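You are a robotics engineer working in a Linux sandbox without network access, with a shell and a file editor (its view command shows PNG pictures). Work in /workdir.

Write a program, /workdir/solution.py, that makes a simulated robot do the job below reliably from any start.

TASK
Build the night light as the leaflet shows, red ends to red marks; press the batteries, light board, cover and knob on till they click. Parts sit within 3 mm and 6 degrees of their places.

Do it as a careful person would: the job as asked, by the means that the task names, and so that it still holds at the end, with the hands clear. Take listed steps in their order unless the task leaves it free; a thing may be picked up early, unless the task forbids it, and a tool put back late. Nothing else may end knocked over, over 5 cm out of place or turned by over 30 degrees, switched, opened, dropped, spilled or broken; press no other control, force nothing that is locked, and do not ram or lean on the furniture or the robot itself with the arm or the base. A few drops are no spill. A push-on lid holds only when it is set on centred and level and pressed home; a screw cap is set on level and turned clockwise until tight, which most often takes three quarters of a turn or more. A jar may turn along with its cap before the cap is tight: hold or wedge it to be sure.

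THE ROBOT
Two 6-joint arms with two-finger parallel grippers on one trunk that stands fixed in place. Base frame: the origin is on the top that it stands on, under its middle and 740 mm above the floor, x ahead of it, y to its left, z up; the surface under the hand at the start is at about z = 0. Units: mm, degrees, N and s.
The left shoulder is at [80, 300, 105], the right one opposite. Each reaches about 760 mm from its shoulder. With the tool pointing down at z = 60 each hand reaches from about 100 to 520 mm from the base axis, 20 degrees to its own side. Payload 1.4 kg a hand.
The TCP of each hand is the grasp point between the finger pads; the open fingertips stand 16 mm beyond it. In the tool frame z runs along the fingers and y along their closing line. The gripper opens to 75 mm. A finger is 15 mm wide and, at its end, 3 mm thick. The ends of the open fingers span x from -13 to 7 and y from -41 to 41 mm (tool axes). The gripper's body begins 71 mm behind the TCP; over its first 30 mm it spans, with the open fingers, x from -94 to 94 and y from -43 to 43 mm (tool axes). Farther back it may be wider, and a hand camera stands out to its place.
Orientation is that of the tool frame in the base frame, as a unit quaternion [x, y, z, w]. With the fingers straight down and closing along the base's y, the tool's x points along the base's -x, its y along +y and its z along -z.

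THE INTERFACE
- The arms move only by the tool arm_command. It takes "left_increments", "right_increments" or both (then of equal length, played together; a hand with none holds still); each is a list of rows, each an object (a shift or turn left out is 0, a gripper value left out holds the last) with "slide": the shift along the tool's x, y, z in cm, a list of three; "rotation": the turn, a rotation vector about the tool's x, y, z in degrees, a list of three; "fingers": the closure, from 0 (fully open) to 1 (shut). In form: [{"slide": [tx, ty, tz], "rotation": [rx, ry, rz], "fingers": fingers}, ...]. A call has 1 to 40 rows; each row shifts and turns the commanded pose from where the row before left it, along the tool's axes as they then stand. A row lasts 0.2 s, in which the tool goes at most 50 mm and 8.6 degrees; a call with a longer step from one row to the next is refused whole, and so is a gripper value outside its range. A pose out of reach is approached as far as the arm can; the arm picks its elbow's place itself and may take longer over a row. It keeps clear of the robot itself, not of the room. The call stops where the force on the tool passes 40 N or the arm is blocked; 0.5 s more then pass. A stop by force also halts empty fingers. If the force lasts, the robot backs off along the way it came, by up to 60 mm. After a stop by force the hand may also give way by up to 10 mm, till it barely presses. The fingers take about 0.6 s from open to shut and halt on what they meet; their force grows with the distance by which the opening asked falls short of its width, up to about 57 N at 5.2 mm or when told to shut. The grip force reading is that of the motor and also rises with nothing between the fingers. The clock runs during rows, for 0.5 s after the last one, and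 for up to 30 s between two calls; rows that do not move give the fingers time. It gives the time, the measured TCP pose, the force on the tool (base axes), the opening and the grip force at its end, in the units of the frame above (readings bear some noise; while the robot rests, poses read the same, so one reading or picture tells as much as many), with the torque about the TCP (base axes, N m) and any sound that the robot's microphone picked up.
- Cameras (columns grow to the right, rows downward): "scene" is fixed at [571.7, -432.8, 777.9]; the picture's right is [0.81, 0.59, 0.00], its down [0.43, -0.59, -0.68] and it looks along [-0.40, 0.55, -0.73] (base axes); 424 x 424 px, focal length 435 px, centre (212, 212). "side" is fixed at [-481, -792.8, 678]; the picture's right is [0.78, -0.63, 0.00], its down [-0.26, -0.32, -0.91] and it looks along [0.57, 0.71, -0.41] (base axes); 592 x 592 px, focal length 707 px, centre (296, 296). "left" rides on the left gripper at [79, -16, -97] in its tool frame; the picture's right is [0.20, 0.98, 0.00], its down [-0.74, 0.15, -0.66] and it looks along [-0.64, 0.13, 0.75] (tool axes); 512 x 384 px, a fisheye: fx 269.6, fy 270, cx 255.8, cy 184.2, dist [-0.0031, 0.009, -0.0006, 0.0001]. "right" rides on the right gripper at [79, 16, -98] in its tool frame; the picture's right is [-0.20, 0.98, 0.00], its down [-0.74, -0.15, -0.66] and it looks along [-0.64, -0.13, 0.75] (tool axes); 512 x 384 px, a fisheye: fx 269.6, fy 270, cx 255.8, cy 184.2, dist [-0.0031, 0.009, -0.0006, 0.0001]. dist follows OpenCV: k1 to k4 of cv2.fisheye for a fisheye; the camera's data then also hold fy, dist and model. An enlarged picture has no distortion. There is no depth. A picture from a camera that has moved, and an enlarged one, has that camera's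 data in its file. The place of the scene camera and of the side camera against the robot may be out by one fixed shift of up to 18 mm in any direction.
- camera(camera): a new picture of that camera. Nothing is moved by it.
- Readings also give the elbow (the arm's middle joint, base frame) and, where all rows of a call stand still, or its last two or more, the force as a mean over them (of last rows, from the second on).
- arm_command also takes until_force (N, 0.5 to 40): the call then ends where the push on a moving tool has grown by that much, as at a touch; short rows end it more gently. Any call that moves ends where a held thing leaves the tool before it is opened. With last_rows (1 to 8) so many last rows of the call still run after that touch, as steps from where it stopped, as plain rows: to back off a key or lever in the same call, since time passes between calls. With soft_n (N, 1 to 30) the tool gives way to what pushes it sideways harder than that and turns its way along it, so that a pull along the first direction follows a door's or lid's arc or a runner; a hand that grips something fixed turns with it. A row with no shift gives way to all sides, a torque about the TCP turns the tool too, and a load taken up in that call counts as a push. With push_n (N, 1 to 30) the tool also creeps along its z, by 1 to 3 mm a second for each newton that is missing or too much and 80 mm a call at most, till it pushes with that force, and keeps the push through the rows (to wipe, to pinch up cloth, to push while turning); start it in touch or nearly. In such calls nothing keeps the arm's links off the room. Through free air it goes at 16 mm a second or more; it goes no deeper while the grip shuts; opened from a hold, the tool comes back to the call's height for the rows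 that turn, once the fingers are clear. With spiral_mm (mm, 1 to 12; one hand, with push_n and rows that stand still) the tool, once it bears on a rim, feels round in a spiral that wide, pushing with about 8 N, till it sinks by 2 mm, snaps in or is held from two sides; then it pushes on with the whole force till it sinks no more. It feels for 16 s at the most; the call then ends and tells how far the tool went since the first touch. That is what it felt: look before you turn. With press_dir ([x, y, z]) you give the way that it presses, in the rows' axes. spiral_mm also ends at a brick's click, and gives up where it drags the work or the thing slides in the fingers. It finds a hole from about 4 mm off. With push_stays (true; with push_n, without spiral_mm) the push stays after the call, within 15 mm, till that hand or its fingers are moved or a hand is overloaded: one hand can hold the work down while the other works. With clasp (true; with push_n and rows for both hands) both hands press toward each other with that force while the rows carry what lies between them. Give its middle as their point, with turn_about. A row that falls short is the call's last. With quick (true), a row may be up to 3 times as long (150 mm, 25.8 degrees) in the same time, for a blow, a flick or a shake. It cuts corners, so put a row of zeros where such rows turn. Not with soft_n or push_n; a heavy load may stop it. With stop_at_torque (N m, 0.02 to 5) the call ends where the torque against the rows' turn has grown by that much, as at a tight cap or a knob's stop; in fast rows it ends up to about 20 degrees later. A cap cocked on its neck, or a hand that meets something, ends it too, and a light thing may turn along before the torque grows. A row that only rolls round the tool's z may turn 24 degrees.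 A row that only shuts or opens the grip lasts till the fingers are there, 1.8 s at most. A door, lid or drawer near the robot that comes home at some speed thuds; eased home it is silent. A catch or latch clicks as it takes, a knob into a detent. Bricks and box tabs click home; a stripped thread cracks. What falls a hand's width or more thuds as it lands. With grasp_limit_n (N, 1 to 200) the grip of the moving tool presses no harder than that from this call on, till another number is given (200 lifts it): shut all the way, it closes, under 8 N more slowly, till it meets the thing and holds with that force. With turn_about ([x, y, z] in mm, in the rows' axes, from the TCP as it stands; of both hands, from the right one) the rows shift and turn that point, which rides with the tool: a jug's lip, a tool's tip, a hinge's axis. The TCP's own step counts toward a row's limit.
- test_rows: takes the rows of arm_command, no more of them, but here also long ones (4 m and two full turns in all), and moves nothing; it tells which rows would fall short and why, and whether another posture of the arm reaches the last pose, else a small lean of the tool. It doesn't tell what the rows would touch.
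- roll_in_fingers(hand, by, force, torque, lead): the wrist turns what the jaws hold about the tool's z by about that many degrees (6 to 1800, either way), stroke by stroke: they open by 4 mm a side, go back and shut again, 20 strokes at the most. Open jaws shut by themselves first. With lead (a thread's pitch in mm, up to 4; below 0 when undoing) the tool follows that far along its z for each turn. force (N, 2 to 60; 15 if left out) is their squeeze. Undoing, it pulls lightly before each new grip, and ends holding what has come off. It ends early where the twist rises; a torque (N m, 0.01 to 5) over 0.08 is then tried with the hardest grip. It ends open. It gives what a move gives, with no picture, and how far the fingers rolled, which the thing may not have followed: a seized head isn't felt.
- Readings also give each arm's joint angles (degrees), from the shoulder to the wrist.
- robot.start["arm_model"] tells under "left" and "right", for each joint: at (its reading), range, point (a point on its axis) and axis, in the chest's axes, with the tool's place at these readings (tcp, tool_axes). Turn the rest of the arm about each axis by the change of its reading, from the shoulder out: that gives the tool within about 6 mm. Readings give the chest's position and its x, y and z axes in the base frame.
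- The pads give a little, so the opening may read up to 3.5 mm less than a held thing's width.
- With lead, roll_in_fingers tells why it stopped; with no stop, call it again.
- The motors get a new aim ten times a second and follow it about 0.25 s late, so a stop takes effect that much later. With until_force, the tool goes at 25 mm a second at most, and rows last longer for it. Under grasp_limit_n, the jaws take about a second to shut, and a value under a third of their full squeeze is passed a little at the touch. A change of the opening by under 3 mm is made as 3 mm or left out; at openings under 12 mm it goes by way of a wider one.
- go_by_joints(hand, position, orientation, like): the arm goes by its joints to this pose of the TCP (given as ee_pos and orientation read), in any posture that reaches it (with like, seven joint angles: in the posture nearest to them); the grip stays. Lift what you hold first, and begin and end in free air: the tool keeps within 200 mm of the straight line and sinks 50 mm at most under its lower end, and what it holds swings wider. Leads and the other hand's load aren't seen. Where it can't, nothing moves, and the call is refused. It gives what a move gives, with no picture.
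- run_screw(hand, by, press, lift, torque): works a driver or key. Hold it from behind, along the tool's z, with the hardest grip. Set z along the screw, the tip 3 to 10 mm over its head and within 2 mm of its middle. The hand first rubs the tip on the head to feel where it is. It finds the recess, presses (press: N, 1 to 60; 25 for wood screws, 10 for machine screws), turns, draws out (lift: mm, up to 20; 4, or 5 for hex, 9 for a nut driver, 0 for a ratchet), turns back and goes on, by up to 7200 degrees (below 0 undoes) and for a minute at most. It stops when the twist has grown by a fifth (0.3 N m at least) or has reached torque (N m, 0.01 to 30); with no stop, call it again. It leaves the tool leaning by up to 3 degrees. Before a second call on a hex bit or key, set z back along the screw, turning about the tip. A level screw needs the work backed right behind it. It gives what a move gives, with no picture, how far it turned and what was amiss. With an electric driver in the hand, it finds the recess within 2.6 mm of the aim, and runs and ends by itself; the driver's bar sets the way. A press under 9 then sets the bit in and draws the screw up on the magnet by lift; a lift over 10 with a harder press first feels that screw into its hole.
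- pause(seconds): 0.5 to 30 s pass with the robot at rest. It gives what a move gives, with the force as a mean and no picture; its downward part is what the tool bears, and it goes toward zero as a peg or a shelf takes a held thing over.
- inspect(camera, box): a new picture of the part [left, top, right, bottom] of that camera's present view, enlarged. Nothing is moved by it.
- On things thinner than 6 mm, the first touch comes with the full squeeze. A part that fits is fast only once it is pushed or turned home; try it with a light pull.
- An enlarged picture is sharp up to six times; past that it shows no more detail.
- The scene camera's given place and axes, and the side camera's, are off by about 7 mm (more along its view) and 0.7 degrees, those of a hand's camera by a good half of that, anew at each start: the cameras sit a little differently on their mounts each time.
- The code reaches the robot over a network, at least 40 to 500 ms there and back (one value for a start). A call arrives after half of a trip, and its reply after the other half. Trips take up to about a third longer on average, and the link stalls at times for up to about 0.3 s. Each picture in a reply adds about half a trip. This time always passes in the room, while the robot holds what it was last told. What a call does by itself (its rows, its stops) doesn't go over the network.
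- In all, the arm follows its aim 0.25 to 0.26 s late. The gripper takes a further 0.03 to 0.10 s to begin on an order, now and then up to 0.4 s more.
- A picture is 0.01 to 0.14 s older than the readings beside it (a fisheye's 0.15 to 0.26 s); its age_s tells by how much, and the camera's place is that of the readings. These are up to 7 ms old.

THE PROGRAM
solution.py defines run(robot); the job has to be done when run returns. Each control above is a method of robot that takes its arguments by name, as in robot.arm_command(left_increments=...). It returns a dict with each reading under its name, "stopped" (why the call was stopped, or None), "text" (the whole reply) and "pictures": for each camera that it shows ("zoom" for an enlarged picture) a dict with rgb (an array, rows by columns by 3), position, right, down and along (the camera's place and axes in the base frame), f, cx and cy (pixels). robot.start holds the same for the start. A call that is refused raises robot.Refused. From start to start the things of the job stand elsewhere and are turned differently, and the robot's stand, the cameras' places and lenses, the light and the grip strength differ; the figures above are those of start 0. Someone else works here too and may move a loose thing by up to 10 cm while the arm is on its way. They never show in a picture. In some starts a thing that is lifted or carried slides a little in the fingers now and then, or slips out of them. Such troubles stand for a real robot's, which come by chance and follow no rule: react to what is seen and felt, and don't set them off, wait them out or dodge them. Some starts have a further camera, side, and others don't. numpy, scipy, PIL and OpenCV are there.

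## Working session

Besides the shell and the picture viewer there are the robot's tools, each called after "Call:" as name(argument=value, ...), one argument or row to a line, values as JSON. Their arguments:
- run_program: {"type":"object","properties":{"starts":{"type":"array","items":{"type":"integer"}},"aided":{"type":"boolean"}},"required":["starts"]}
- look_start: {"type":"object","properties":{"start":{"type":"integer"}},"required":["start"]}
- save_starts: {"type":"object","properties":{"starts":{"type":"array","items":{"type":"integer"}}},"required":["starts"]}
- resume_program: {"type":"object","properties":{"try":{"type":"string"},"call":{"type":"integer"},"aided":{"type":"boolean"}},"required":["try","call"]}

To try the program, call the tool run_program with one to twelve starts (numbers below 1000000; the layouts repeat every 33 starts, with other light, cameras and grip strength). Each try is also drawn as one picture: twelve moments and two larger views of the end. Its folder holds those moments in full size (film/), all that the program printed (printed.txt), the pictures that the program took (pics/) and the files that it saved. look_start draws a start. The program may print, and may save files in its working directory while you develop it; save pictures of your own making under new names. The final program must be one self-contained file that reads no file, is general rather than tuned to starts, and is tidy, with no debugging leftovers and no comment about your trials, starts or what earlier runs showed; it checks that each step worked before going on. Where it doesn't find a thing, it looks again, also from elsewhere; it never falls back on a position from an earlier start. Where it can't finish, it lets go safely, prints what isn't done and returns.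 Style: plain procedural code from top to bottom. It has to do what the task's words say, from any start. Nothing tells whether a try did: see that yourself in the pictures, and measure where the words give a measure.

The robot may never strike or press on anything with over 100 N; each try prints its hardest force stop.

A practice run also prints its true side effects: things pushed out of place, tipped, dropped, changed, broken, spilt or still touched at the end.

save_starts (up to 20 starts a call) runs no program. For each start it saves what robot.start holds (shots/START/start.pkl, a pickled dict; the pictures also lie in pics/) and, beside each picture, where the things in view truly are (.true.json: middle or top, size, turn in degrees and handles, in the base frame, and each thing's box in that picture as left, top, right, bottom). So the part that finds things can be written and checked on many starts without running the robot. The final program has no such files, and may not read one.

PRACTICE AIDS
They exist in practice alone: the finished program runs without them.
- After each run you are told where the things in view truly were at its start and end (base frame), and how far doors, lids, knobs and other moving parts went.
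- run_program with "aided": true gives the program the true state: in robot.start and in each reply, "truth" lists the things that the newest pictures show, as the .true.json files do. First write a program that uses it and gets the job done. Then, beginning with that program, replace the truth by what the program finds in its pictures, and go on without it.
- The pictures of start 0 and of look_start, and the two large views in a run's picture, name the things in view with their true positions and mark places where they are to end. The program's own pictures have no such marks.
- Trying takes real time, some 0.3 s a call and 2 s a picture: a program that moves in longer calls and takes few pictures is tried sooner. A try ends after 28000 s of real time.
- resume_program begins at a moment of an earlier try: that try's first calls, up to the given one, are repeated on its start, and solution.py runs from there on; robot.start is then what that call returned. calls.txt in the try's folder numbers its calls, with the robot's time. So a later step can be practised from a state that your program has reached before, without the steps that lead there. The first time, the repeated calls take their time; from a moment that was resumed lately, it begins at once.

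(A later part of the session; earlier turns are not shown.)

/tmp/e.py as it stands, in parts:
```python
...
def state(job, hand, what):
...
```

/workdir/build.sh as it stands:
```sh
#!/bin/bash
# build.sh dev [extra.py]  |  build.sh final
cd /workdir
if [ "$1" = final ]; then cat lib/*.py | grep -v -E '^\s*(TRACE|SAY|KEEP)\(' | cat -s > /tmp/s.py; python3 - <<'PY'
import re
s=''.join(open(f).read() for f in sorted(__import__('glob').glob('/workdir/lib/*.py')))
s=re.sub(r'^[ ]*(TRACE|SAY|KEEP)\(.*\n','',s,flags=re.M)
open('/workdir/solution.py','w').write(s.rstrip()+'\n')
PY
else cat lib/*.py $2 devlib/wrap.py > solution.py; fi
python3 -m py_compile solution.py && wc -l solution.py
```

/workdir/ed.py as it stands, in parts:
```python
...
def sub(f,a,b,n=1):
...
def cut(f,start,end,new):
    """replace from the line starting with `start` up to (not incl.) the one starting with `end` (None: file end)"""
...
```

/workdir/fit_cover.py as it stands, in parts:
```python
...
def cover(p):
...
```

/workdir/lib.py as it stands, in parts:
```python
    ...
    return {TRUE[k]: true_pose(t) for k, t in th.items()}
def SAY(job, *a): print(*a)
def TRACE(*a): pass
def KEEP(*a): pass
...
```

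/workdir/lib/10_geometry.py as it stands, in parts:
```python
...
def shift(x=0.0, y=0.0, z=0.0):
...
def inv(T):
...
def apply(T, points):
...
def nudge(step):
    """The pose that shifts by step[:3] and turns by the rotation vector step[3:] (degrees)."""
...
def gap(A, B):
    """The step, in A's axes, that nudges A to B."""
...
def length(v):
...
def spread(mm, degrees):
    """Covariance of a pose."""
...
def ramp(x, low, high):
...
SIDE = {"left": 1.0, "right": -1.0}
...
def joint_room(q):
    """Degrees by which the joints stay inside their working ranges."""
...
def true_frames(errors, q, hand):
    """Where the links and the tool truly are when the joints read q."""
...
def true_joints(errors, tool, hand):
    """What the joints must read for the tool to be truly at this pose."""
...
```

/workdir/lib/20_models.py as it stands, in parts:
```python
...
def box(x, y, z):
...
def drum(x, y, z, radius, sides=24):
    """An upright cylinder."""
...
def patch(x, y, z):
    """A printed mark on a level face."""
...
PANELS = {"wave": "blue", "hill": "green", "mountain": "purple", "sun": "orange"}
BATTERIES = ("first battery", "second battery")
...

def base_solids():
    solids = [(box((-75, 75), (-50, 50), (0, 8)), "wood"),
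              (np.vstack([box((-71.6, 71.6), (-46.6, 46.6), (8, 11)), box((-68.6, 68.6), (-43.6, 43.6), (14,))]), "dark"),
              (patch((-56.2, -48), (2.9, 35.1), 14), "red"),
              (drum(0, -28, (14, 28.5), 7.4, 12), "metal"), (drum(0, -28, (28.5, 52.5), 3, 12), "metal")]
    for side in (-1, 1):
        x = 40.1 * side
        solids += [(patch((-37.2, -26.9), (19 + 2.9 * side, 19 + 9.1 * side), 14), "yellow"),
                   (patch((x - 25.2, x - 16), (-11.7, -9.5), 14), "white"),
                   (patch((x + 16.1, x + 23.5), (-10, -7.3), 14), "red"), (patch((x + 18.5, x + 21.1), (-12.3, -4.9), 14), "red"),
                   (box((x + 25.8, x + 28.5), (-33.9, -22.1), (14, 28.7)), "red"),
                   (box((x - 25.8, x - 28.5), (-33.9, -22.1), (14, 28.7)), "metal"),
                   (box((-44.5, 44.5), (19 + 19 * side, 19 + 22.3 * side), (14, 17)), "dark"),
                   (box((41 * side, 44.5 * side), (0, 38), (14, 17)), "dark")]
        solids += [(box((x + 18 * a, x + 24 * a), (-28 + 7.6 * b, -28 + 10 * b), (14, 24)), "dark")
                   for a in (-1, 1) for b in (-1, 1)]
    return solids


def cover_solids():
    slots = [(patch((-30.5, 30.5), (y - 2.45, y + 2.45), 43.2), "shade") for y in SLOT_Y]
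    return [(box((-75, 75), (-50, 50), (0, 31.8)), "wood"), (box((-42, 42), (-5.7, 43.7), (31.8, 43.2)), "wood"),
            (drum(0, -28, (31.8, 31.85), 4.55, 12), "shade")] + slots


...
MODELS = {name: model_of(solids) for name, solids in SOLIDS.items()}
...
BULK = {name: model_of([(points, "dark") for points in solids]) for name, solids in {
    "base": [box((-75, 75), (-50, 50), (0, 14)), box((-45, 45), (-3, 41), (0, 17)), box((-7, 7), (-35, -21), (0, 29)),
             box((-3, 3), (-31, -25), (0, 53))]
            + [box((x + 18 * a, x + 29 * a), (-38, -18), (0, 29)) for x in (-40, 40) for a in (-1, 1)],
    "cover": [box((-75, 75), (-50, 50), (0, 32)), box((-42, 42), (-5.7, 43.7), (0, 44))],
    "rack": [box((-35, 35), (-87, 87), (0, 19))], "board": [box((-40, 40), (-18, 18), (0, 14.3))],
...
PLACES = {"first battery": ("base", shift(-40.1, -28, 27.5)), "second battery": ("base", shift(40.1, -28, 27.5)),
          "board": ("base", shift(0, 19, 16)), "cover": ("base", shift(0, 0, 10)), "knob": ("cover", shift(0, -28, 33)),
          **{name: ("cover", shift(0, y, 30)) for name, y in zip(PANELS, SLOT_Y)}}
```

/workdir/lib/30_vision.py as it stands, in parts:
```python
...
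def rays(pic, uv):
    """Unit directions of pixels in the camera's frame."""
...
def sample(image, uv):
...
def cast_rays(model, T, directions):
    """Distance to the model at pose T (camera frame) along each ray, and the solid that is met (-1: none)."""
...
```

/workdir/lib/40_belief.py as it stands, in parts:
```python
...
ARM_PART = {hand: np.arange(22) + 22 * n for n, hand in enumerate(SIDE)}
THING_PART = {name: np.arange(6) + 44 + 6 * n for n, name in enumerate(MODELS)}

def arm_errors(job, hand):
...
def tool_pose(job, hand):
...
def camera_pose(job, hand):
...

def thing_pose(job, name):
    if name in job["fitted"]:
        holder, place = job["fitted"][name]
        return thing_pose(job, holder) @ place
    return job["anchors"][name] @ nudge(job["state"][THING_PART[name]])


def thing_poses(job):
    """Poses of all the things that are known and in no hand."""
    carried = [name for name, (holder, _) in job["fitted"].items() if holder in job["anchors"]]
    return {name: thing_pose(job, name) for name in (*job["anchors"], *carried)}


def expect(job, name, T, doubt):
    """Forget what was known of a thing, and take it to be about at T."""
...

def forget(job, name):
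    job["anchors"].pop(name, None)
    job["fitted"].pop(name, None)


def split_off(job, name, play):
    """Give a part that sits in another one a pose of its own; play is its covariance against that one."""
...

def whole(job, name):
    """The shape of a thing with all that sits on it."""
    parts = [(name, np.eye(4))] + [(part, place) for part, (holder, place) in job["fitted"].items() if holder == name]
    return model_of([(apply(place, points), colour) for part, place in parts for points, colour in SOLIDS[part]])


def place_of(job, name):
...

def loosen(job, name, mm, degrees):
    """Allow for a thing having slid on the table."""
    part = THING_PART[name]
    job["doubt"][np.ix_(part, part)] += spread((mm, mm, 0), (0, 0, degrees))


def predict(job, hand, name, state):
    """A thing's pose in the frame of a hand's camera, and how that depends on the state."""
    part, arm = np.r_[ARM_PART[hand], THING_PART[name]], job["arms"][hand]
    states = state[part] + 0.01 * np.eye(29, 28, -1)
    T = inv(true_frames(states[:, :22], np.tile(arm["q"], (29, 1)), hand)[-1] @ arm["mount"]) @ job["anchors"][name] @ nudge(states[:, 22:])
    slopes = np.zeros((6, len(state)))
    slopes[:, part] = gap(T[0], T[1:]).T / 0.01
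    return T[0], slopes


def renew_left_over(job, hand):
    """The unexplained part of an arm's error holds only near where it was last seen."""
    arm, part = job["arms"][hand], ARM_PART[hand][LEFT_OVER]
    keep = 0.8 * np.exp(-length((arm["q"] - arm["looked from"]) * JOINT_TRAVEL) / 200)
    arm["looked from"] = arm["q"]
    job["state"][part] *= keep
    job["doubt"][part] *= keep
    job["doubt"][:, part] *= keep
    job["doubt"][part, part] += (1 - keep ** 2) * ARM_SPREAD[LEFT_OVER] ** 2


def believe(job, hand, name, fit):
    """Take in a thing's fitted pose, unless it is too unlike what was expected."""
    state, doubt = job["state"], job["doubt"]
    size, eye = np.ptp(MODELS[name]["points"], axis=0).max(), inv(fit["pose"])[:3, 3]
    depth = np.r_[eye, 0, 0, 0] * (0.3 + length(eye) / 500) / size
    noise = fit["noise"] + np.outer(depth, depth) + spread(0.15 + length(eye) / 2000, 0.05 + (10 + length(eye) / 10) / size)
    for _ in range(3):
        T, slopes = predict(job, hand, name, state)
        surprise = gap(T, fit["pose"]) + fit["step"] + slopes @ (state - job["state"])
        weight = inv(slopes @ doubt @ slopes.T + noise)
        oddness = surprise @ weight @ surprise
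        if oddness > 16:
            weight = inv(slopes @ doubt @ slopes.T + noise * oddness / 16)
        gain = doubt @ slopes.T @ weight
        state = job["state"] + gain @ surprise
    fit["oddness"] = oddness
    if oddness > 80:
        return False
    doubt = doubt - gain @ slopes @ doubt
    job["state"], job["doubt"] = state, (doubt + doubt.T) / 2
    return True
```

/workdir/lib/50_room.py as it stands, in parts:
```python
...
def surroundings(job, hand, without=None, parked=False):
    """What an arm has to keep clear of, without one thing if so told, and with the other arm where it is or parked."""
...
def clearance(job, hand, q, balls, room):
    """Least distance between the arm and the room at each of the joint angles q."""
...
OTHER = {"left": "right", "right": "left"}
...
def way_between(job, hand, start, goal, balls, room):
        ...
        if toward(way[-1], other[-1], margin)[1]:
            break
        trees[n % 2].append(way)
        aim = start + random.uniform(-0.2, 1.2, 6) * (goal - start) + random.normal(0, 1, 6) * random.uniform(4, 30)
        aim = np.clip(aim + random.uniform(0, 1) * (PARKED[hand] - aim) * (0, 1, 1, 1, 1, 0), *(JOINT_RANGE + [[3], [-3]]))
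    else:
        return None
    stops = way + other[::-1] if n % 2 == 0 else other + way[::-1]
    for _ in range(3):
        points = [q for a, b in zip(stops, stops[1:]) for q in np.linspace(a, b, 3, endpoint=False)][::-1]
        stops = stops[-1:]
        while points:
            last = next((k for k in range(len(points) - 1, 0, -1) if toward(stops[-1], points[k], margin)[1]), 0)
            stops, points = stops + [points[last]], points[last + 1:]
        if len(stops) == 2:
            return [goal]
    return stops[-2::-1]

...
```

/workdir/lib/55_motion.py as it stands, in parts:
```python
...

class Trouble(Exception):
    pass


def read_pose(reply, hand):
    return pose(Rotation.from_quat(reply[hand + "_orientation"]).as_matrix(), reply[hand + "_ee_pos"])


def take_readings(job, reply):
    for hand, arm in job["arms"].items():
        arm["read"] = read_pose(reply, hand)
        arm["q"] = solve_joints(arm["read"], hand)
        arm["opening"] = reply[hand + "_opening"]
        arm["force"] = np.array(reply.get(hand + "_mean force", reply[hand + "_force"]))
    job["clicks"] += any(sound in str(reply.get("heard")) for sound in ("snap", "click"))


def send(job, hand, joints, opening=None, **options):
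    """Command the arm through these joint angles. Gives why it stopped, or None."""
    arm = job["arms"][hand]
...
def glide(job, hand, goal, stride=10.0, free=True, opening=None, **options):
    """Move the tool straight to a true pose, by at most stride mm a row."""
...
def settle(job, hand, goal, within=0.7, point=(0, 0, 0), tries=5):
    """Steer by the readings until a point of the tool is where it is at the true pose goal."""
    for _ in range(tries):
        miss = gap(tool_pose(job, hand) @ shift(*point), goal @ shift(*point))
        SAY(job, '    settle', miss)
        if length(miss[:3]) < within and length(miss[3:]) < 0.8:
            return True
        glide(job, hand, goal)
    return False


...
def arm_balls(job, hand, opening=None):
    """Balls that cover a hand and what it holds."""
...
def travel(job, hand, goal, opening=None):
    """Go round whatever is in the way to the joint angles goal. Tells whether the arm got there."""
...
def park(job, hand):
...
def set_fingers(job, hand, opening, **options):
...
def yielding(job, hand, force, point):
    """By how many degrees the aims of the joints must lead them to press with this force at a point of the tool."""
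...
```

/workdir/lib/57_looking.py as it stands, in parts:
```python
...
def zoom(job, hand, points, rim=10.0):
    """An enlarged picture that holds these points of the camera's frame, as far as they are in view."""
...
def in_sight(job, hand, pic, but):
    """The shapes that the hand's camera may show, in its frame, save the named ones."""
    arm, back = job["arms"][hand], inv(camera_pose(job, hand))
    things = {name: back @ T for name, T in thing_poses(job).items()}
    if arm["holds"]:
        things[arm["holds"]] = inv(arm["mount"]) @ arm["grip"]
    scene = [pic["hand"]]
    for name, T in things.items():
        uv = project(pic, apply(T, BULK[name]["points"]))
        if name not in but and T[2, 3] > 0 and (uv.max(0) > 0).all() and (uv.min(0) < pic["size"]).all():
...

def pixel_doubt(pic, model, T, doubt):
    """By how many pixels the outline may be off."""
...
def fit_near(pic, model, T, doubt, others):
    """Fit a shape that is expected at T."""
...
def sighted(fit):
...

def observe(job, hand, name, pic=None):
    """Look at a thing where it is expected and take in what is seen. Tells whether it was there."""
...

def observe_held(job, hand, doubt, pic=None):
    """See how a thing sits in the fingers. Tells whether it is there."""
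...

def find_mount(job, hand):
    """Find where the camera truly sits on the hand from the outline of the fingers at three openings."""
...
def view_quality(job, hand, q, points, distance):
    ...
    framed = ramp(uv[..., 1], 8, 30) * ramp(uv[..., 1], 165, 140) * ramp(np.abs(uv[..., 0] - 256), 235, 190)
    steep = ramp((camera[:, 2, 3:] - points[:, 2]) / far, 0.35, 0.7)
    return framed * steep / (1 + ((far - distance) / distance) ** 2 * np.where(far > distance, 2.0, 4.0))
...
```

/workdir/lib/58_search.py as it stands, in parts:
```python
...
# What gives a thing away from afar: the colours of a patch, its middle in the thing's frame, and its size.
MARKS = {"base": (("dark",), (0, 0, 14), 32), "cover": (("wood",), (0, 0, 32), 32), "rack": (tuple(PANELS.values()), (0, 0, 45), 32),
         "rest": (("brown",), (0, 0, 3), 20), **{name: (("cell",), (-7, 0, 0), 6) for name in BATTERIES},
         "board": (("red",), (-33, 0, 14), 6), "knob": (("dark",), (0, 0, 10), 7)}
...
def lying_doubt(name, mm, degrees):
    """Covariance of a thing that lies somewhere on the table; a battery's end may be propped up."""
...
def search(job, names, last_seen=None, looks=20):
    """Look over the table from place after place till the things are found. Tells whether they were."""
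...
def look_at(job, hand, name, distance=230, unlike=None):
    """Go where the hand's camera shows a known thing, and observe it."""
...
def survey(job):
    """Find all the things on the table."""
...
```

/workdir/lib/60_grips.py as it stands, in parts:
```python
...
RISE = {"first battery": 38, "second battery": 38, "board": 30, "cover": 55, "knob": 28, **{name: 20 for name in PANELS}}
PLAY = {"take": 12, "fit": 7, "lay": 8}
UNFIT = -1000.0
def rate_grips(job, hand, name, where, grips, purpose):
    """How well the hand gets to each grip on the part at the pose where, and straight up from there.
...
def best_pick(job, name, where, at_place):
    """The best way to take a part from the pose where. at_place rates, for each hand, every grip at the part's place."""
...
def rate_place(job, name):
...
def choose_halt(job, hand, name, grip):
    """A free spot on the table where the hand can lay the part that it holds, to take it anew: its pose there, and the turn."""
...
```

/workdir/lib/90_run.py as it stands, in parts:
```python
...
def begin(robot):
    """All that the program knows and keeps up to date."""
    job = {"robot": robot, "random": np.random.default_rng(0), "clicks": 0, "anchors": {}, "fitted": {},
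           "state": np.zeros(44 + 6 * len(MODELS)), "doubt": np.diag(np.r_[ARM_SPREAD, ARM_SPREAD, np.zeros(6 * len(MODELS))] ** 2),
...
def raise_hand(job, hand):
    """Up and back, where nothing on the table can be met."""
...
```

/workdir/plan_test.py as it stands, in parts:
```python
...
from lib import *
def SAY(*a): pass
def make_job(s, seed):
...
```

View /workdir/v/m.png

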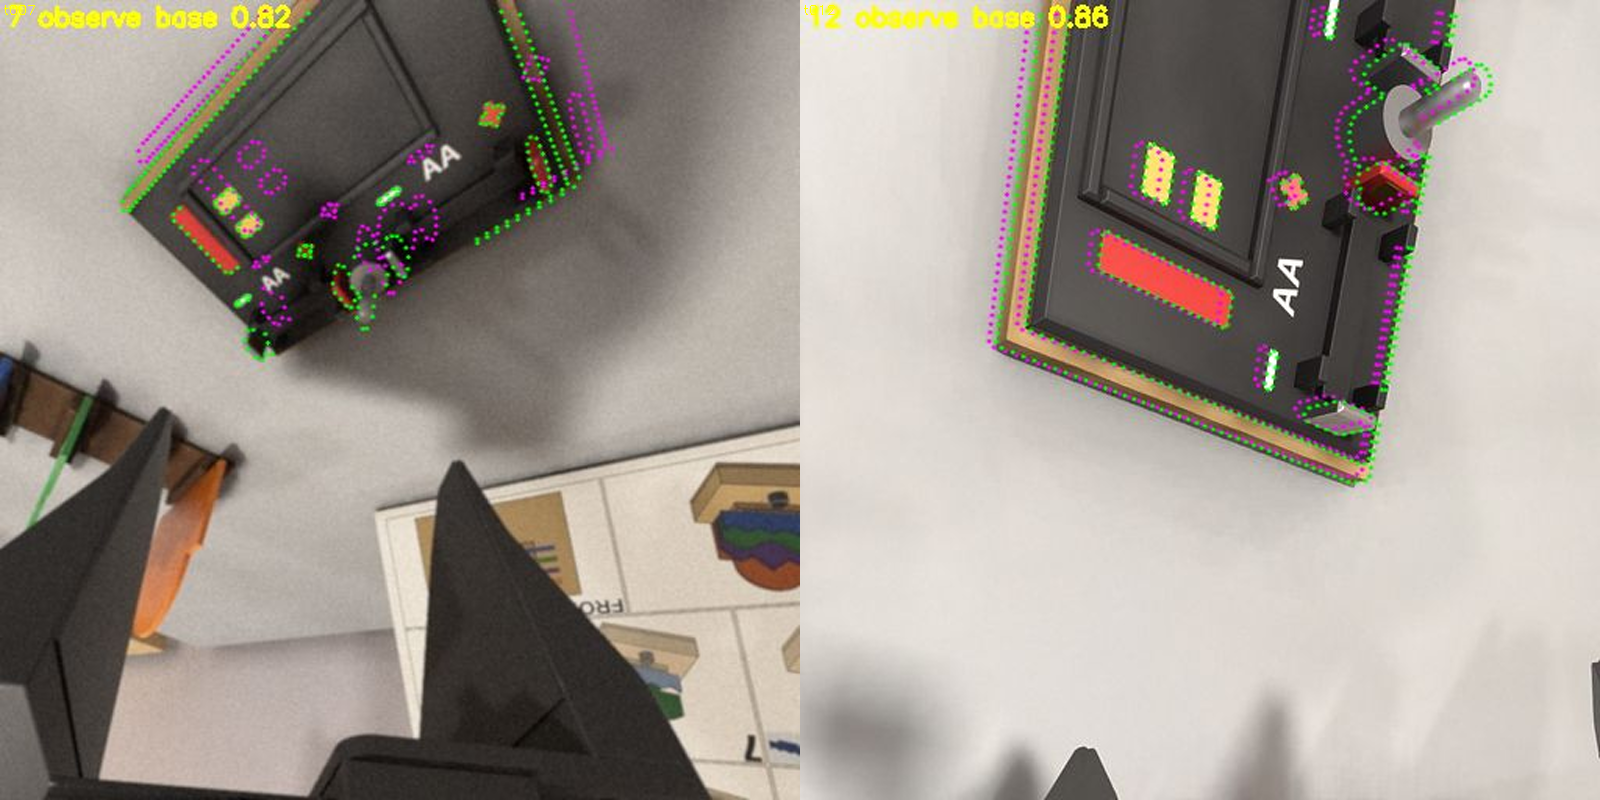

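```bash
cd /workdir; python3 - <<'E'
from ed import *
cut('20','def base_solids','def cover_solids','''def base_solids():
    solids = [(box((-75, 75), (-50, 50), (0, 10)), "wood"),
              (np.vstack([box((-71.6, 71.6), (-46.6, 46.6), (10, 13)), box((-68.6, 68.6), (-43.6, 43.6), (16,))]), "dark"),
              (patch((-56.2, -48), (2.9, 35.1), 16), "red"), (drum(0, -28, (16, 30), 7.4, 12), "dark"),
              (drum(0, -28, (30, 30.5), 7.4, 12), "metal"), (drum(0, -28, (30.5, 53), 3, 12), "metal")]
    for side in (-1, 1):
        x = 40.1 * side
        solids += [(patch((-37.2, -26.9), (19 + 2.9 * side, 19 + 9.1 * side), 16), "yellow"),
                   (patch((x - 25.2, x - 16), (-11.7, -9.5), 16), "white"),
                   (patch((x + 16.1, x + 23.5), (-10, -7.3), 16), "red"), (patch((x + 18.5, x + 21.1), (-12.3, -4.9), 16), "red"),
                   (box((x + 25.8, x + 28.5), (-33.9, -22.1), (16, 30.7)), "red"),
                   (box((x - 25.8, x - 28.5), (-33.9, -22.1), (16, 30.7)), "metal"),
                   (box((-44.5, 44.5), (19 + 19 * side, 19 + 22.3 * side), (16, 19)), "dark"),
                   (box((41 * side, 44.5 * side), (0, 38), (16, 19)), "dark")]
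        solids += [(box((x + 18 * a, x + 24 * a), (-28 + 7.6 * b, -28 + 10 * b), (16, 26)), "dark")
                   for a in (-1, 1) for b in (-1, 1)]
    return solids


''')
sub('20','''(0, 14)), box((-45, 45), (-3, 41), (0, 17)), box((-7, 7), (-35, -21), (0, 29)),''','''(0, 16)), box((-45, 45), (-3, 41), (0, 19)), box((-7, 7), (-35, -21), (0, 31)),''')
sub('20','(-38, -18), (0, 29))','(-38, -18), (0, 31))')
sub('58','"base": (("dark",), (0, 0, 14), 32)','"base": (("dark",), (0, 0, 16), 32)')
cut('40','def thing_pose(','def thing_poses','''def anchor_of(job, name):
    """The thing with a pose of its own that this one is or sits on, and its place there."""
    return job["fitted"].get(name, (name, np.eye(4)))


def thing_pose(job, name):
    anchor, place = anchor_of(job, name)
    return job["anchors"][anchor] @ nudge(job["state"][THING_PART[anchor]]) @ place


''')
cut('40','def forget(','def whole','''def forget(job, name):
    job["anchors"].pop(name, None)
    job["fitted"].pop(name, None)


''')
cut('40','def loosen(','def renew_left_over','''def loosen(job, name, mm, degrees):
    """Allow for a thing having slid on the table."""
    part = THING_PART[anchor_of(job, name)[0]]
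    job["doubt"][np.ix_(part, part)] += spread((mm, mm, 0), (0, 0, 0 if name == "knob" else degrees))


def predict(job, hand, name, state, q=None):
    """A thing's pose in the frame of a hand's camera, and how that depends on the state."""
    (anchor, place), arm = anchor_of(job, name), job["arms"][hand]
    part = np.r_[ARM_PART[hand], THING_PART[anchor]]
    states = state[part] + 0.01 * np.eye(29, 28, -1)
    cameras = true_frames(states[:, :22], np.tile(arm["q"] if q is None else q, (29, 1)), hand)[-1] @ arm["mount"]
    T = inv(cameras) @ job["anchors"][anchor] @ nudge(states[:, 22:]) @ place
    slopes = np.zeros((6, len(state)))
    slopes[:, part] = gap(T[0], T[1:]).T / 0.01
    return T[0], slopes


def play_of(job, name):
    """Covariance of a part's pose against the thing that it sits on."""
    if name not in job["fitted"]:
        return spread(0, 0)
    return spread((1, 0.5, 0.5), (2, 0.5, 0.7)) if name in PANELS else spread(0.6, 1)


''')
sub('40','def believe(job, hand, name, fit):','def believe(job, hand, name, fit, limit=80):')
sub('40','''    for _ in range(3):
        T, slopes''','''    noise += play_of(job, name)
    for _ in range(3):
        T, slopes''')
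sub('40','if oddness > 80:','if oddness > limit:')
sub('40','THING_PART = {name: np.arange(6) + 44 + 6 * n for n, name in enumerate(MODELS)}','THING_PART = {name: np.arange(6) + 44 + 6 * n for n, name in enumerate(MODELS)}')
cut('57','def observe(','def observe_held','''def observe(job, hand, name):
    """Look at a thing where it is expected and take in what is seen. Tells whether it was there, or close by."""
    renew_left_over(job, hand)
    T, slopes = predict(job, hand, name, job["state"])
    doubt = slopes @ job["doubt"] @ slopes.T + play_of(job, name)
    model = whole(job, name) if name == "rack" else MODELS[name]
    pic = zoom(job, hand, apply(T, model["points"]), 8 + 2 * pixel_doubt(job["arms"][hand]["lens"], model, T, doubt))
    others = in_sight(job, hand, pic, [part for part in MODELS if name in (part, anchor_of(job, part)[0] if name == "rack" else part)])
    fit = fit_near(pic, model, T, doubt, others)
    seen = sighted(fit) and believe(job, hand, name, fit, 30)
    if sighted(fit) and not seen and name in job["anchors"]:
        SAY(job, '  MOVED?', name, fit["oddness"])
        loosen(job, name, 15, 10)
        seen = believe(job, hand, name, fit)
    TRACE(job, "observe" if seen else "UNSEEN", model, pic, T, fit, others, name)
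    return seen


''')
cut('57','def observe_held','def find_mount','''def observe_held(job, hand):
    """See how a thing sits in the fingers. Tells whether it was made out."""
    arm = job["arms"][hand]
    name, T = arm["holds"], inv(arm["mount"]) @ arm["grip"]
    pic = zoom(job, hand, apply(T, MODELS[name]["points"]), 16)
    others = in_sight(job, hand, pic, [name])
    for mm, degrees in ((1, 1.5), (5, 6)):
        doubt = spread(mm, (0.1 if name in BATTERIES else degrees, degrees, 0.1 if name == "knob" else degrees))
        fit = fit_near(pic, MODELS[name], T, doubt, others)
        TRACE(job, "held", MODELS[name], pic, T, fit, others, name)
        if sighted(fit):
            arm["grip"] = arm["mount"] @ fit["pose"]
            return True
    return False


''')
sub('57','''    steep = ramp(''','''    if arm["holds"]:
        grid = np.stack(np.meshgrid(*(np.arange(0, n, 8) for n in arm["lens"]["size"])), -1)
        met = cast_rays(BULK[arm["holds"]], inv(arm["mount"]) @ arm["grip"], rays(arm["lens"], grid).reshape(-1, 3))[1]
        framed *= sample((met < 0).reshape(grid.shape[:2]).astype(np.float32), uv / 8)
    steep = ramp(''')
sub('55','''class Trouble(Exception):
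    pass
''','''class Trouble(Exception):
    """The job cannot be finished."""


class Setback(Exception):
    """A step did not work; it is to be planned anew."""
''')
sub('55','''        take_readings(job, reply)
        if reply["stopped"]:
            arm["aim"] = arm["q"]
            return reply["stopped"]
    arm["aim"] = joints[-1]
    return None
''','''        take_readings(job, reply)
        arm["aim"] = arm["q"] if reply["stopped"] else joints[min(k + 40, len(rows)) - 1]
        SAY(job, '  STOPPED', reply["stopped"], arm["opening"], only=reply["stopped"])
        if arm["holds"] and arm["opening"] < 0.4 * arm["width"]:
            name, arm["holds"] = arm["holds"], None
            job["last seen"][name] = (tool_pose(job, hand) @ arm["grip"])[:3, 3]
            raise Setback("the " + name + " slipped out of the fingers")
        if reply["stopped"]:
            return reply["stopped"]
    return None
''')
sub('55',"        SAY(job, '    settle', miss)\n","")
sub('55','''        glide(job, hand, goal)
    return False''','''        glide(job, hand, goal)
    SAY(job, '    unsettled', miss)
    return False''')
sub('devlib/wrap.py','''def SAY(job, *a):
''','''def SAY(job, *a, only=True):
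    if not only: return
''')
sub('./lib.py','def SAY(job, *a): print(*a)','def SAY(job, *a, only=True): print(*a) if only else None')
sub('./plan_test.py','def SAY(*a)','def SAY(*a,**k)')
sub('90','"clicks": 0, ','"clicks": 0, "last seen": {}, ')
E
cat > lib/70_handling.py <<'E'
# ---------------------------------------------------------------- handling the parts

# How far over its seat a part first meets what it goes onto, and how far over it it rests until it is pressed.
RIM = {**{name: 13 for name in BATTERIES}, "board": 4, "cover": 17, "knob": 12, **{name: 13.5 for name in PANELS}}
REST = {**{name: 5 for name in BATTERIES}, "board": 2, "cover": 1.5, "knob": 2, **{name: 0 for name in PANELS}}
ASIDES = ((0, 0), (0, 0), (0, 1.2), (0, -1.2), (1.5, 0), (-1.5, 0), (0, 2.4), (0, -2.4))


def joints_for(job, hand, tool):
    return true_joints(arm_errors(job, hand), tool, hand)


def go(job, hand, tool, opening=None):
    """Travel to a true pose of the tool."""
    q = joints_for(job, hand, tool)
    if joint_room(q) < 0 or not (park(job, OTHER[hand]) and travel(job, hand, q, opening)):
        raise Setback("the " + hand + " hand found no way")


def look_again(job, hand, name):
    """Look for a thing from elsewhere. If it is not there, it counts as lost."""
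    anchor = anchor_of(job, name)[0]
    if not look_at(job, hand, anchor, 230, camera_pose(job, hand)[:3, 3]):
        job["last seen"][anchor] = thing_pose(job, anchor)[:3, 3]
        forget(job, anchor)
        raise Setback("the " + anchor + " is not where it was")


def approach(job, hand, name, hover, opening=None):
    """Bring the hand to the pose that hover() gives, and look at the thing from there."""
    go(job, hand, hover(), opening)
    if not observe(job, hand, name):
        look_again(job, hand, name)
        go(job, hand, hover(), opening)
    miss = gap(tool_pose(job, hand), hover())
    if length(miss[:3]) > 12 or length(miss[3:]) > 8:
        raise Setback("the " + name + " has moved")
    if length(miss[:3]) > 4:
        glide(job, hand, hover())
        observe(job, hand, name)


def unsure(job, hand, name, tool):
    """Whether a thing's place against the hand is known too roughly to go near it."""
    _, slopes = predict(job, hand, name, job["state"], joints_for(job, hand, tool))
    return np.trace((slopes @ job["doubt"] @ slopes.T)[:3, :3]) > 6 ** 2


def take(job, name, pick):
    """Grasp a part and lift it."""
    hand, grip = pick["hand"], pick["grip"]
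    arm, opening = job["arms"][hand], min(75, grip["width"] + PLAY["take"] + 2)

    def tool_at(height):
        return shift(z=height + pick["lift"]) @ thing_pose(job, name) @ pick["turn"] @ grip["tool"]

    if unsure(job, hand, name, tool_at(0)):
        park(job, OTHER[hand])
        look_again(job, hand, name)
    approach(job, hand, name, lambda: tool_at(RISE[name]), opening)
    if joint_room(joints_for(job, hand, tool_at(0))) < 0:
        raise Setback("the " + name + " is out of this hand's reach")
    glide(job, hand, tool_at(0), 6)
    settle(job, hand, tool_at(0), 1.2, tries=3)
    if length(gap(tool_pose(job, hand), tool_at(0))[:3]) < 4:
        set_fingers(job, hand, 0)
    SAY(job, 'closed', name, arm["opening"], gap(tool_pose(job, hand), tool_at(0)))
    if not max(grip["width"] - 4, 2) < arm["opening"] < grip["width"] + 2:
        set_fingers(job, hand, opening)
        glide(job, hand, tool_at(RISE[name]), 6)
        loosen(job, name, 4, 6)
        raise Setback("the fingers missed the " + name)
    lifted = tool_at(RISE[name])
    arm.update(holds=name, width=grip["width"], grip=inv(tool_pose(job, hand)) @ thing_pose(job, name) @ pick["turn"])
    arm["grip"][1, 3] = inv(grip["tool"])[1, 3]
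    forget(job, name)
    glide(job, hand, lifted, 6)
    observe_held(job, hand)


def release(job, hand, rise):
    """Take the load off the part, open the fingers and draw them up."""
    arm = job["arms"][hand]
    glide(job, hand, tool_pose(job, hand), 2, free=False)
    arm["holds"], upward = None, tool_pose(job, hand)
    set_fingers(job, hand, min(75, max(13, arm["width"] + 8)))
    heights = np.arange(5, rise + 11, 5.0)
    reached = joint_room(joints_for(job, hand, shift(z=heights) @ upward)) > 0
    glide(job, hand, shift(z=max(heights[reached], default=rise)) @ upward, 8)


def held_grip(arm):
    return {"tool": inv(arm["grip"]), "width": arm["width"]}


def lay_down(job, hand):
    """Lay the held part on the table, where it can be taken in a better way."""
    arm = job["arms"][hand]
    name = arm["holds"]
    T, like = choose_halt(job, hand, name, held_grip(arm))
    if T is None:
        raise Setback("there is no spot to lay down the " + name)
    SAY(job, 'halt', name, T[:3, 3])
    go(job, hand, shift(z=RISE[name]) @ T @ like @ inv(arm["grip"]))
    observe_held(job, hand)
    glide(job, hand, shift(z=6) @ T @ like @ inv(arm["grip"]), 6)
    glide(job, hand, shift(z=-3) @ T @ like @ inv(arm["grip"]), 2, free=False)
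    release(job, hand, RISE[name])
    expect(job, name, T, lying_doubt(name, 3, 4))
    observe(job, hand, name)


def press(job, hand, forces):
    """Press the held part down with each of these forces in turn, till it clicks."""
    arm = job["arms"][hand]
    start, clicks = arm["aim"], job["clicks"]
    for force in forces:
        aim = start + yielding(job, hand, np.array([0, 0, -force]), arm["grip"][:3, 3])
        if send(job, hand, np.vstack([np.linspace(arm["aim"], aim, 5)[1:]] + [aim] * 3)) or job["clicks"] > clicks:
            break
    SAY(job, '  pressed', force, job["clicks"] > clicks)
    send(job, hand, np.linspace(arm["aim"], start, 6)[1:])


def look_past_cover(job, hand, hover):
    """The cover hides the base below it, so look at the base from either side first."""
    room, balls = surroundings(job, hand, parked=True), arm_balls(job, hand)
    sides = joints_for(job, hand, shift(z=10) @ hover @ shift(y=(105, -105)))
    sides = sides[(joint_room(sides) > 2) & (clearance(job, hand, sides, balls, room) > 8)]
    park(job, OTHER[hand])
    if not any([travel(job, hand, q) and observe(job, hand, "base") for q in sides]):
        look_again(job, hand, "base")


def insert(job, hand, like):
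    """Set the held part on its place and press it home. Tells whether it sits; then the hand has let go of it."""
    arm = job["arms"][hand]
    name = arm["holds"]
    holder, place = PLACES[name]

    def tool_at(height, aside=(0, 0)):
        return thing_pose(job, holder) @ shift(*aside, height) @ place @ like @ inv(arm["grip"])

    def height():
        return (inv(place_of(job, name)) @ tool_pose(job, hand) @ arm["grip"])[2, 3]

    if unsure(job, hand, holder, tool_at(0)):
        park(job, OTHER[hand])
        look_again(job, hand, holder)
    if name == "cover":
        look_past_cover(job, hand, tool_at(RISE[name]))
        go(job, hand, tool_at(RISE[name]))
    else:
        approach(job, hand, holder, lambda: tool_at(RISE[name]))
    for aside in ASIDES:
        observe_held(job, hand)
        if joint_room(joints_for(job, hand, np.array([tool_at(0), tool_at(RIM[name] + 3)]))).min() < 0:
            raise Setback("the " + name + " sits badly in the fingers")
        glide(job, hand, tool_at(RIM[name] + 3, aside), 5)
        if name != "cover":
            observe(job, hand, holder)
        settle(job, hand, tool_at(RIM[name] + 2, aside), 0.6, arm["grip"][:3, 3])
        clicks = job["clicks"]
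        glide(job, hand, tool_at(REST[name] - 3, aside), 2, free=False)
        SAY(job, 'down', name, aside, gap(place_of(job, name) @ like, tool_pose(job, hand) @ arm["grip"]), arm["force"])
        if height() < REST[name] + 3 and job["clicks"] == clicks:
            press(job, hand, (4,) if name in PANELS else range(6, 37, 5))
        if height() < 2 if name in PANELS else job["clicks"] > clicks:
            release(job, hand, RISE[name])
            job["fitted"][name] = holder, place @ like if name in PANELS else place
            loosen(job, holder, 0.5, 0.4)
            return True
        glide(job, hand, shift(z=RIM[name] + 4 - height()) @ tool_pose(job, hand), 3, free=False)
        loosen(job, holder, 0.7, 0.5)
    glide(job, hand, tool_at(RISE[name]), 5)
    return False


def join_lamp(job):
    """With the cover on, the lamp is known by the cover."""
    T, down = thing_pose(job, "cover"), inv(PLACES["cover"][1])
    inside_parts = {name: ("cover", down @ place) for name, (holder, place) in job["fitted"].items() if holder == "base"}
    del job["anchors"]["base"]
    job["fitted"].update(inside_parts, base=("cover", down))
    expect(job, "cover", T, spread((4, 4, 0.5), (0.3, 0.3, 2)))


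def find_lost(job):
    """Search again for whatever has gone missing."""
    held = [arm["holds"] for arm in job["arms"].values()]
    for name in MODELS:
        if name not in (*job["anchors"], *job["fitted"], *held, "rest"):
            if name not in MARKS or not search(job, [name], job["last seen"].get(name)):
                raise Trouble("the " + name + " was not found")


def fit_part(job, name):
    """Bring a part to its place, by way of the table where one grip does not serve for both ends."""
    for _ in range(14):
        try:
            find_lost(job)
            hand = next((hand for hand, arm in job["arms"].items() if arm["holds"]), None)
            if hand is None:
                pick = best_pick(job, name, thing_pose(job, name), rate_place(job, name))
                SAY(job, '=====', name, pick["hand"], 'score %.0f' % pick["score"], pick["direct"], 'pitch %.0f' % np.degrees(np.arccos(-pick["grip"]["tool"][2, 2])))
                KEEP(job, 'pick ' + name)
                if pick["score"] < UNFIT / 2:
                    raise Trouble("no hand can take the " + name)
                take(job, name, pick)
                hand = pick["hand"]
                job["arms"][hand]["direct"] = pick["direct"]
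            arm = job["arms"][hand]
            (score,), (like,), _ = rate_grips(job, hand, name, place_of(job, name), [held_grip(arm)], "fit")
            if arm["direct"] and score > UNFIT / 2 and insert(job, hand, like):
                if name == "cover":
                    join_lamp(job)
                observe(job, hand, name)
                return
            if name not in PANELS:
                arm["direct"] = False
                lay_down(job, hand)
        except Setback as setback:
            print("Trying again:", setback)
            SAY(job, 'SETBACK', setback)
    raise Trouble("the " + name + " could not be fitted")


E
cat >> lib/90_run.py <<'E'


def run(robot):
    job, done = begin(robot), []
    try:
        for hand in SIDE:
            raise_hand(job, hand)
            find_mount(job, hand)
        survey(job)
        KEEP(job, 'surveyed')
        for name in PLACES:
            fit_part(job, name)
            done.append(name)
    except Trouble as trouble:
        print("Stopped:", trouble)
    for hand in SIDE:
        park(job, hand)
    left = [name for name in PLACES if name not in done]
    print("Not fitted: " + ", ".join(left) if left else "The night light is built.")
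E
./build.sh dev
```

```text
1828 solution.py
```

Call:
run_program(
  starts=[34,35,48],
)

```text
start 34: the program ran to its end; ended at 607 s after 292 calls; force stops 0; side effects: none; picture: runs/015_start34/film.png
truly, at the start (base frame, mm): lamp base middle [245.0, 211.0, 27.0], turned -122.0 degrees; wave panel middle [112.0, 23.0, 31.0], turned -110.0 degrees; hill panel middle [156.0, 7.0, 43.0], turned -110.0 degrees; mountain panel middle [199.0, -9.0, 56.0], turned -110.0 degrees; sun panel middle [241.0, -24.0, 70.0], turned -110.0 degrees; battery middle [53.0, 536.0, 7.0], turned 50.0 degrees; battery middle [380.0, 751.0, 7.0], turned 101.0 degrees; light board middle [222.0, 375.0, 8.0], turned 76.0 degrees; slotted cover middle [439.0, 253.0, 22.0], turned 89.0 degrees; dimmer knob middle [306.0, 489.0, 9.0], turned 115.0 degrees; leaflet middle [613.0, 278.0, 133.0], turned -92.0 degrees; battery rest middle [260.0, 630.0, 7.0], turned 0.0 degrees; panel rack middle [177.0, -1.0, 10.0], turned -110.0 degrees
truly, at the end (base frame, mm): lamp base middle [246.0, 210.0, 27.0], turned -122.0 degrees; wave panel middle [248.0, 208.0, 65.0], turned -122.0 degrees; hill panel middle [258.0, 203.0, 77.0], turned -123.0 degrees; mountain panel middle [267.0, 197.0, 90.0], turned -122.0 degrees; sun panel middle [276.0, 191.0, 104.0], turned -122.0 degrees; battery middle [201.0, 191.0, 28.0], turned -123.0 degrees; battery middle [244.0, 259.0, 28.0], turned -123.0 degrees; light board middle [262.0, 200.0, 24.0], turned -122.0 degrees; slotted cover middle [246.0, 210.0, 32.0], turned -122.0 degrees; dimmer knob middle [222.0, 225.0, 51.0], turned -10.0 degrees; battery rest middle [260.0, 630.0, 7.0], turned 0.0 degrees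; leaflet middle [613.0, 278.0, 133.0], turned -92.0 degrees
The night light is built.
calls 292 cpu 46

start 35: the program ran to its end; ended at 527 s after 309 calls; force stops 0; side effects: none; picture: runs/015_start35/film.png
truly, at the start (base frame, mm): lamp base middle [181.0, 212.0, 27.0], turned -97.0 degrees; wave panel middle [119.0, 11.0, 31.0], turned -81.0 degrees; hill panel middle [164.0, 18.0, 43.0], turned -81.0 degrees; mountain panel middle [210.0, 25.0, 56.0], turned -81.0 degrees; sun panel middle [254.0, 31.0, 70.0], turned -81.0 degrees; battery middle [113.0, 442.0, 7.0], turned 166.0 degrees; battery middle [95.0, 543.0, 7.0], turned -24.0 degrees; light board middle [480.0, 538.0, 8.0], turned -28.0 degrees; slotted cover middle [351.0, 318.0, 22.0], turned -83.0 degrees; dimmer knob middle [270.0, 755.0, 9.0], turned 109.0 degrees; leaflet middle [585.0, 206.0, 133.0], turned -91.0 degrees; panel rack middle [187.0, 21.0, 10.0], turned -81.0 degrees; battery rest middle [260.0, 630.0, 7.0], turned 0.0 degrees
truly, at the end (base frame, mm): lamp base middle [181.0, 212.0, 27.0], turned -97.0 degrees; wave panel middle [183.0, 212.0, 65.0], turned -97.0 degrees; hill panel middle [194.0, 211.0, 77.0], turned -96.0 degrees; mountain panel middle [205.0, 209.0, 90.0], turned -97.0 degrees; sun panel middle [216.0, 209.0, 104.0], turned -97.0 degrees; battery middle [157.0, 255.0, 28.0], turned -97.0 degrees; battery middle [148.0, 176.0, 27.0], turned -97.0 degrees; light board middle [200.0, 210.0, 24.0], turned -97.0 degrees; slotted cover middle [181.0, 212.0, 32.0], turned -97.0 degrees; dimmer knob middle [153.0, 215.0, 51.0], turned -168.0 degrees; leaflet middle [585.0, 206.0, 133.0], turned -91.0 degrees; battery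 rest middle [260.0, 630.0, 7.0], turned 0.0 degrees; panel rack middle [186.0, 21.0, 10.0], turned -81.0 degrees
The night light is built.
calls 309 cpu 51

start 48: the program ran to its end; ended at 589 s after 321 calls; force stops 0; side effects: none; picture: runs/015_start48/film.png
truly, at the start (base frame, mm): lamp base middle [438.0, 168.0, 27.0], turned 120.0 degrees; wave panel middle [189.0, 1.0, 31.0], turned -110.0 degrees; hill panel middle [232.0, -14.0, 43.0], turned -110.0 degrees; mountain panel middle [275.0, -30.0, 56.0], turned -110.0 degrees; sun panel middle [317.0, -45.0, 70.0], turned -110.0 degrees; battery middle [721.0, 329.0, 7.0], turned -170.0 degrees; battery middle [529.0, 324.0, 7.0], turned 156.0 degrees; light board middle [646.0, 245.0, 8.0], turned 105.0 degrees; slotted cover middle [393.0, 430.0, 22.0], turned -63.0 degrees; dimmer knob middle [510.0, 278.0, 9.0], turned 151.0 degrees; panel rack middle [254.0, -22.0, 10.0], turned -110.0 degrees; leaflet middle [549.0, -101.0, 133.0], turned -136.0 degrees; battery rest middle [629.0, 474.0, 7.0], turned -45.0 degrees
truly, at the end (base frame, mm): lamp base middle [438.0, 168.0, 27.0], turned 120.0 degrees; wave panel middle [436.0, 167.0, 65.0], turned -60.0 degrees; hill panel middle [426.0, 161.0, 77.0], turned -59.0 degrees; mountain panel middle [417.0, 156.0, 90.0], turned -60.0 degrees; sun panel middle [407.0, 150.0, 104.0], turned -60.0 degrees; battery middle [442.0, 217.0, 27.0], turned 120.0 degrees; battery middle [482.0, 148.0, 27.0], turned 120.0 degrees; light board middle [421.0, 159.0, 24.0], turned 120.0 degrees; slotted cover middle [438.0, 168.0, 32.0], turned 120.0 degrees; dimmer knob middle [462.0, 182.0, 51.0], turned -43.0 degrees;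 panel rack middle [253.0, -22.0, 10.0], turned -110.0 degrees
Trying again: the first battery slipped out of the fingers
Trying again: the cover slipped out of the fingers
The night light is built.
calls 321 cpu 41
```

```bash
cd /workdir && ls runs | tail -20 && wc -l lib/*.py
```

```text
007_start3
008_start1
008_start10
009_start7
010_start7
011_start1
011_start7
012_start0
012_start1
012_start2
013_start0
013_start1
013_start2
014_start1
014_start15
014_start2
014_start31
015_start34
015_start35
015_start48
  137 lib/10_geometry.py
  171 lib/20_models.py
  256 lib/30_vision.py
   75 lib/35_leaflet.py
  119 lib/40_belief.py
  147 lib/50_room.py
  131 lib/55_motion.py
  143 lib/57_looking.py
  199 lib/58_search.py
  115 lib/60_grips.py
  227 lib/70_handling.py
   46 lib/90_run.py
 1766 total
```

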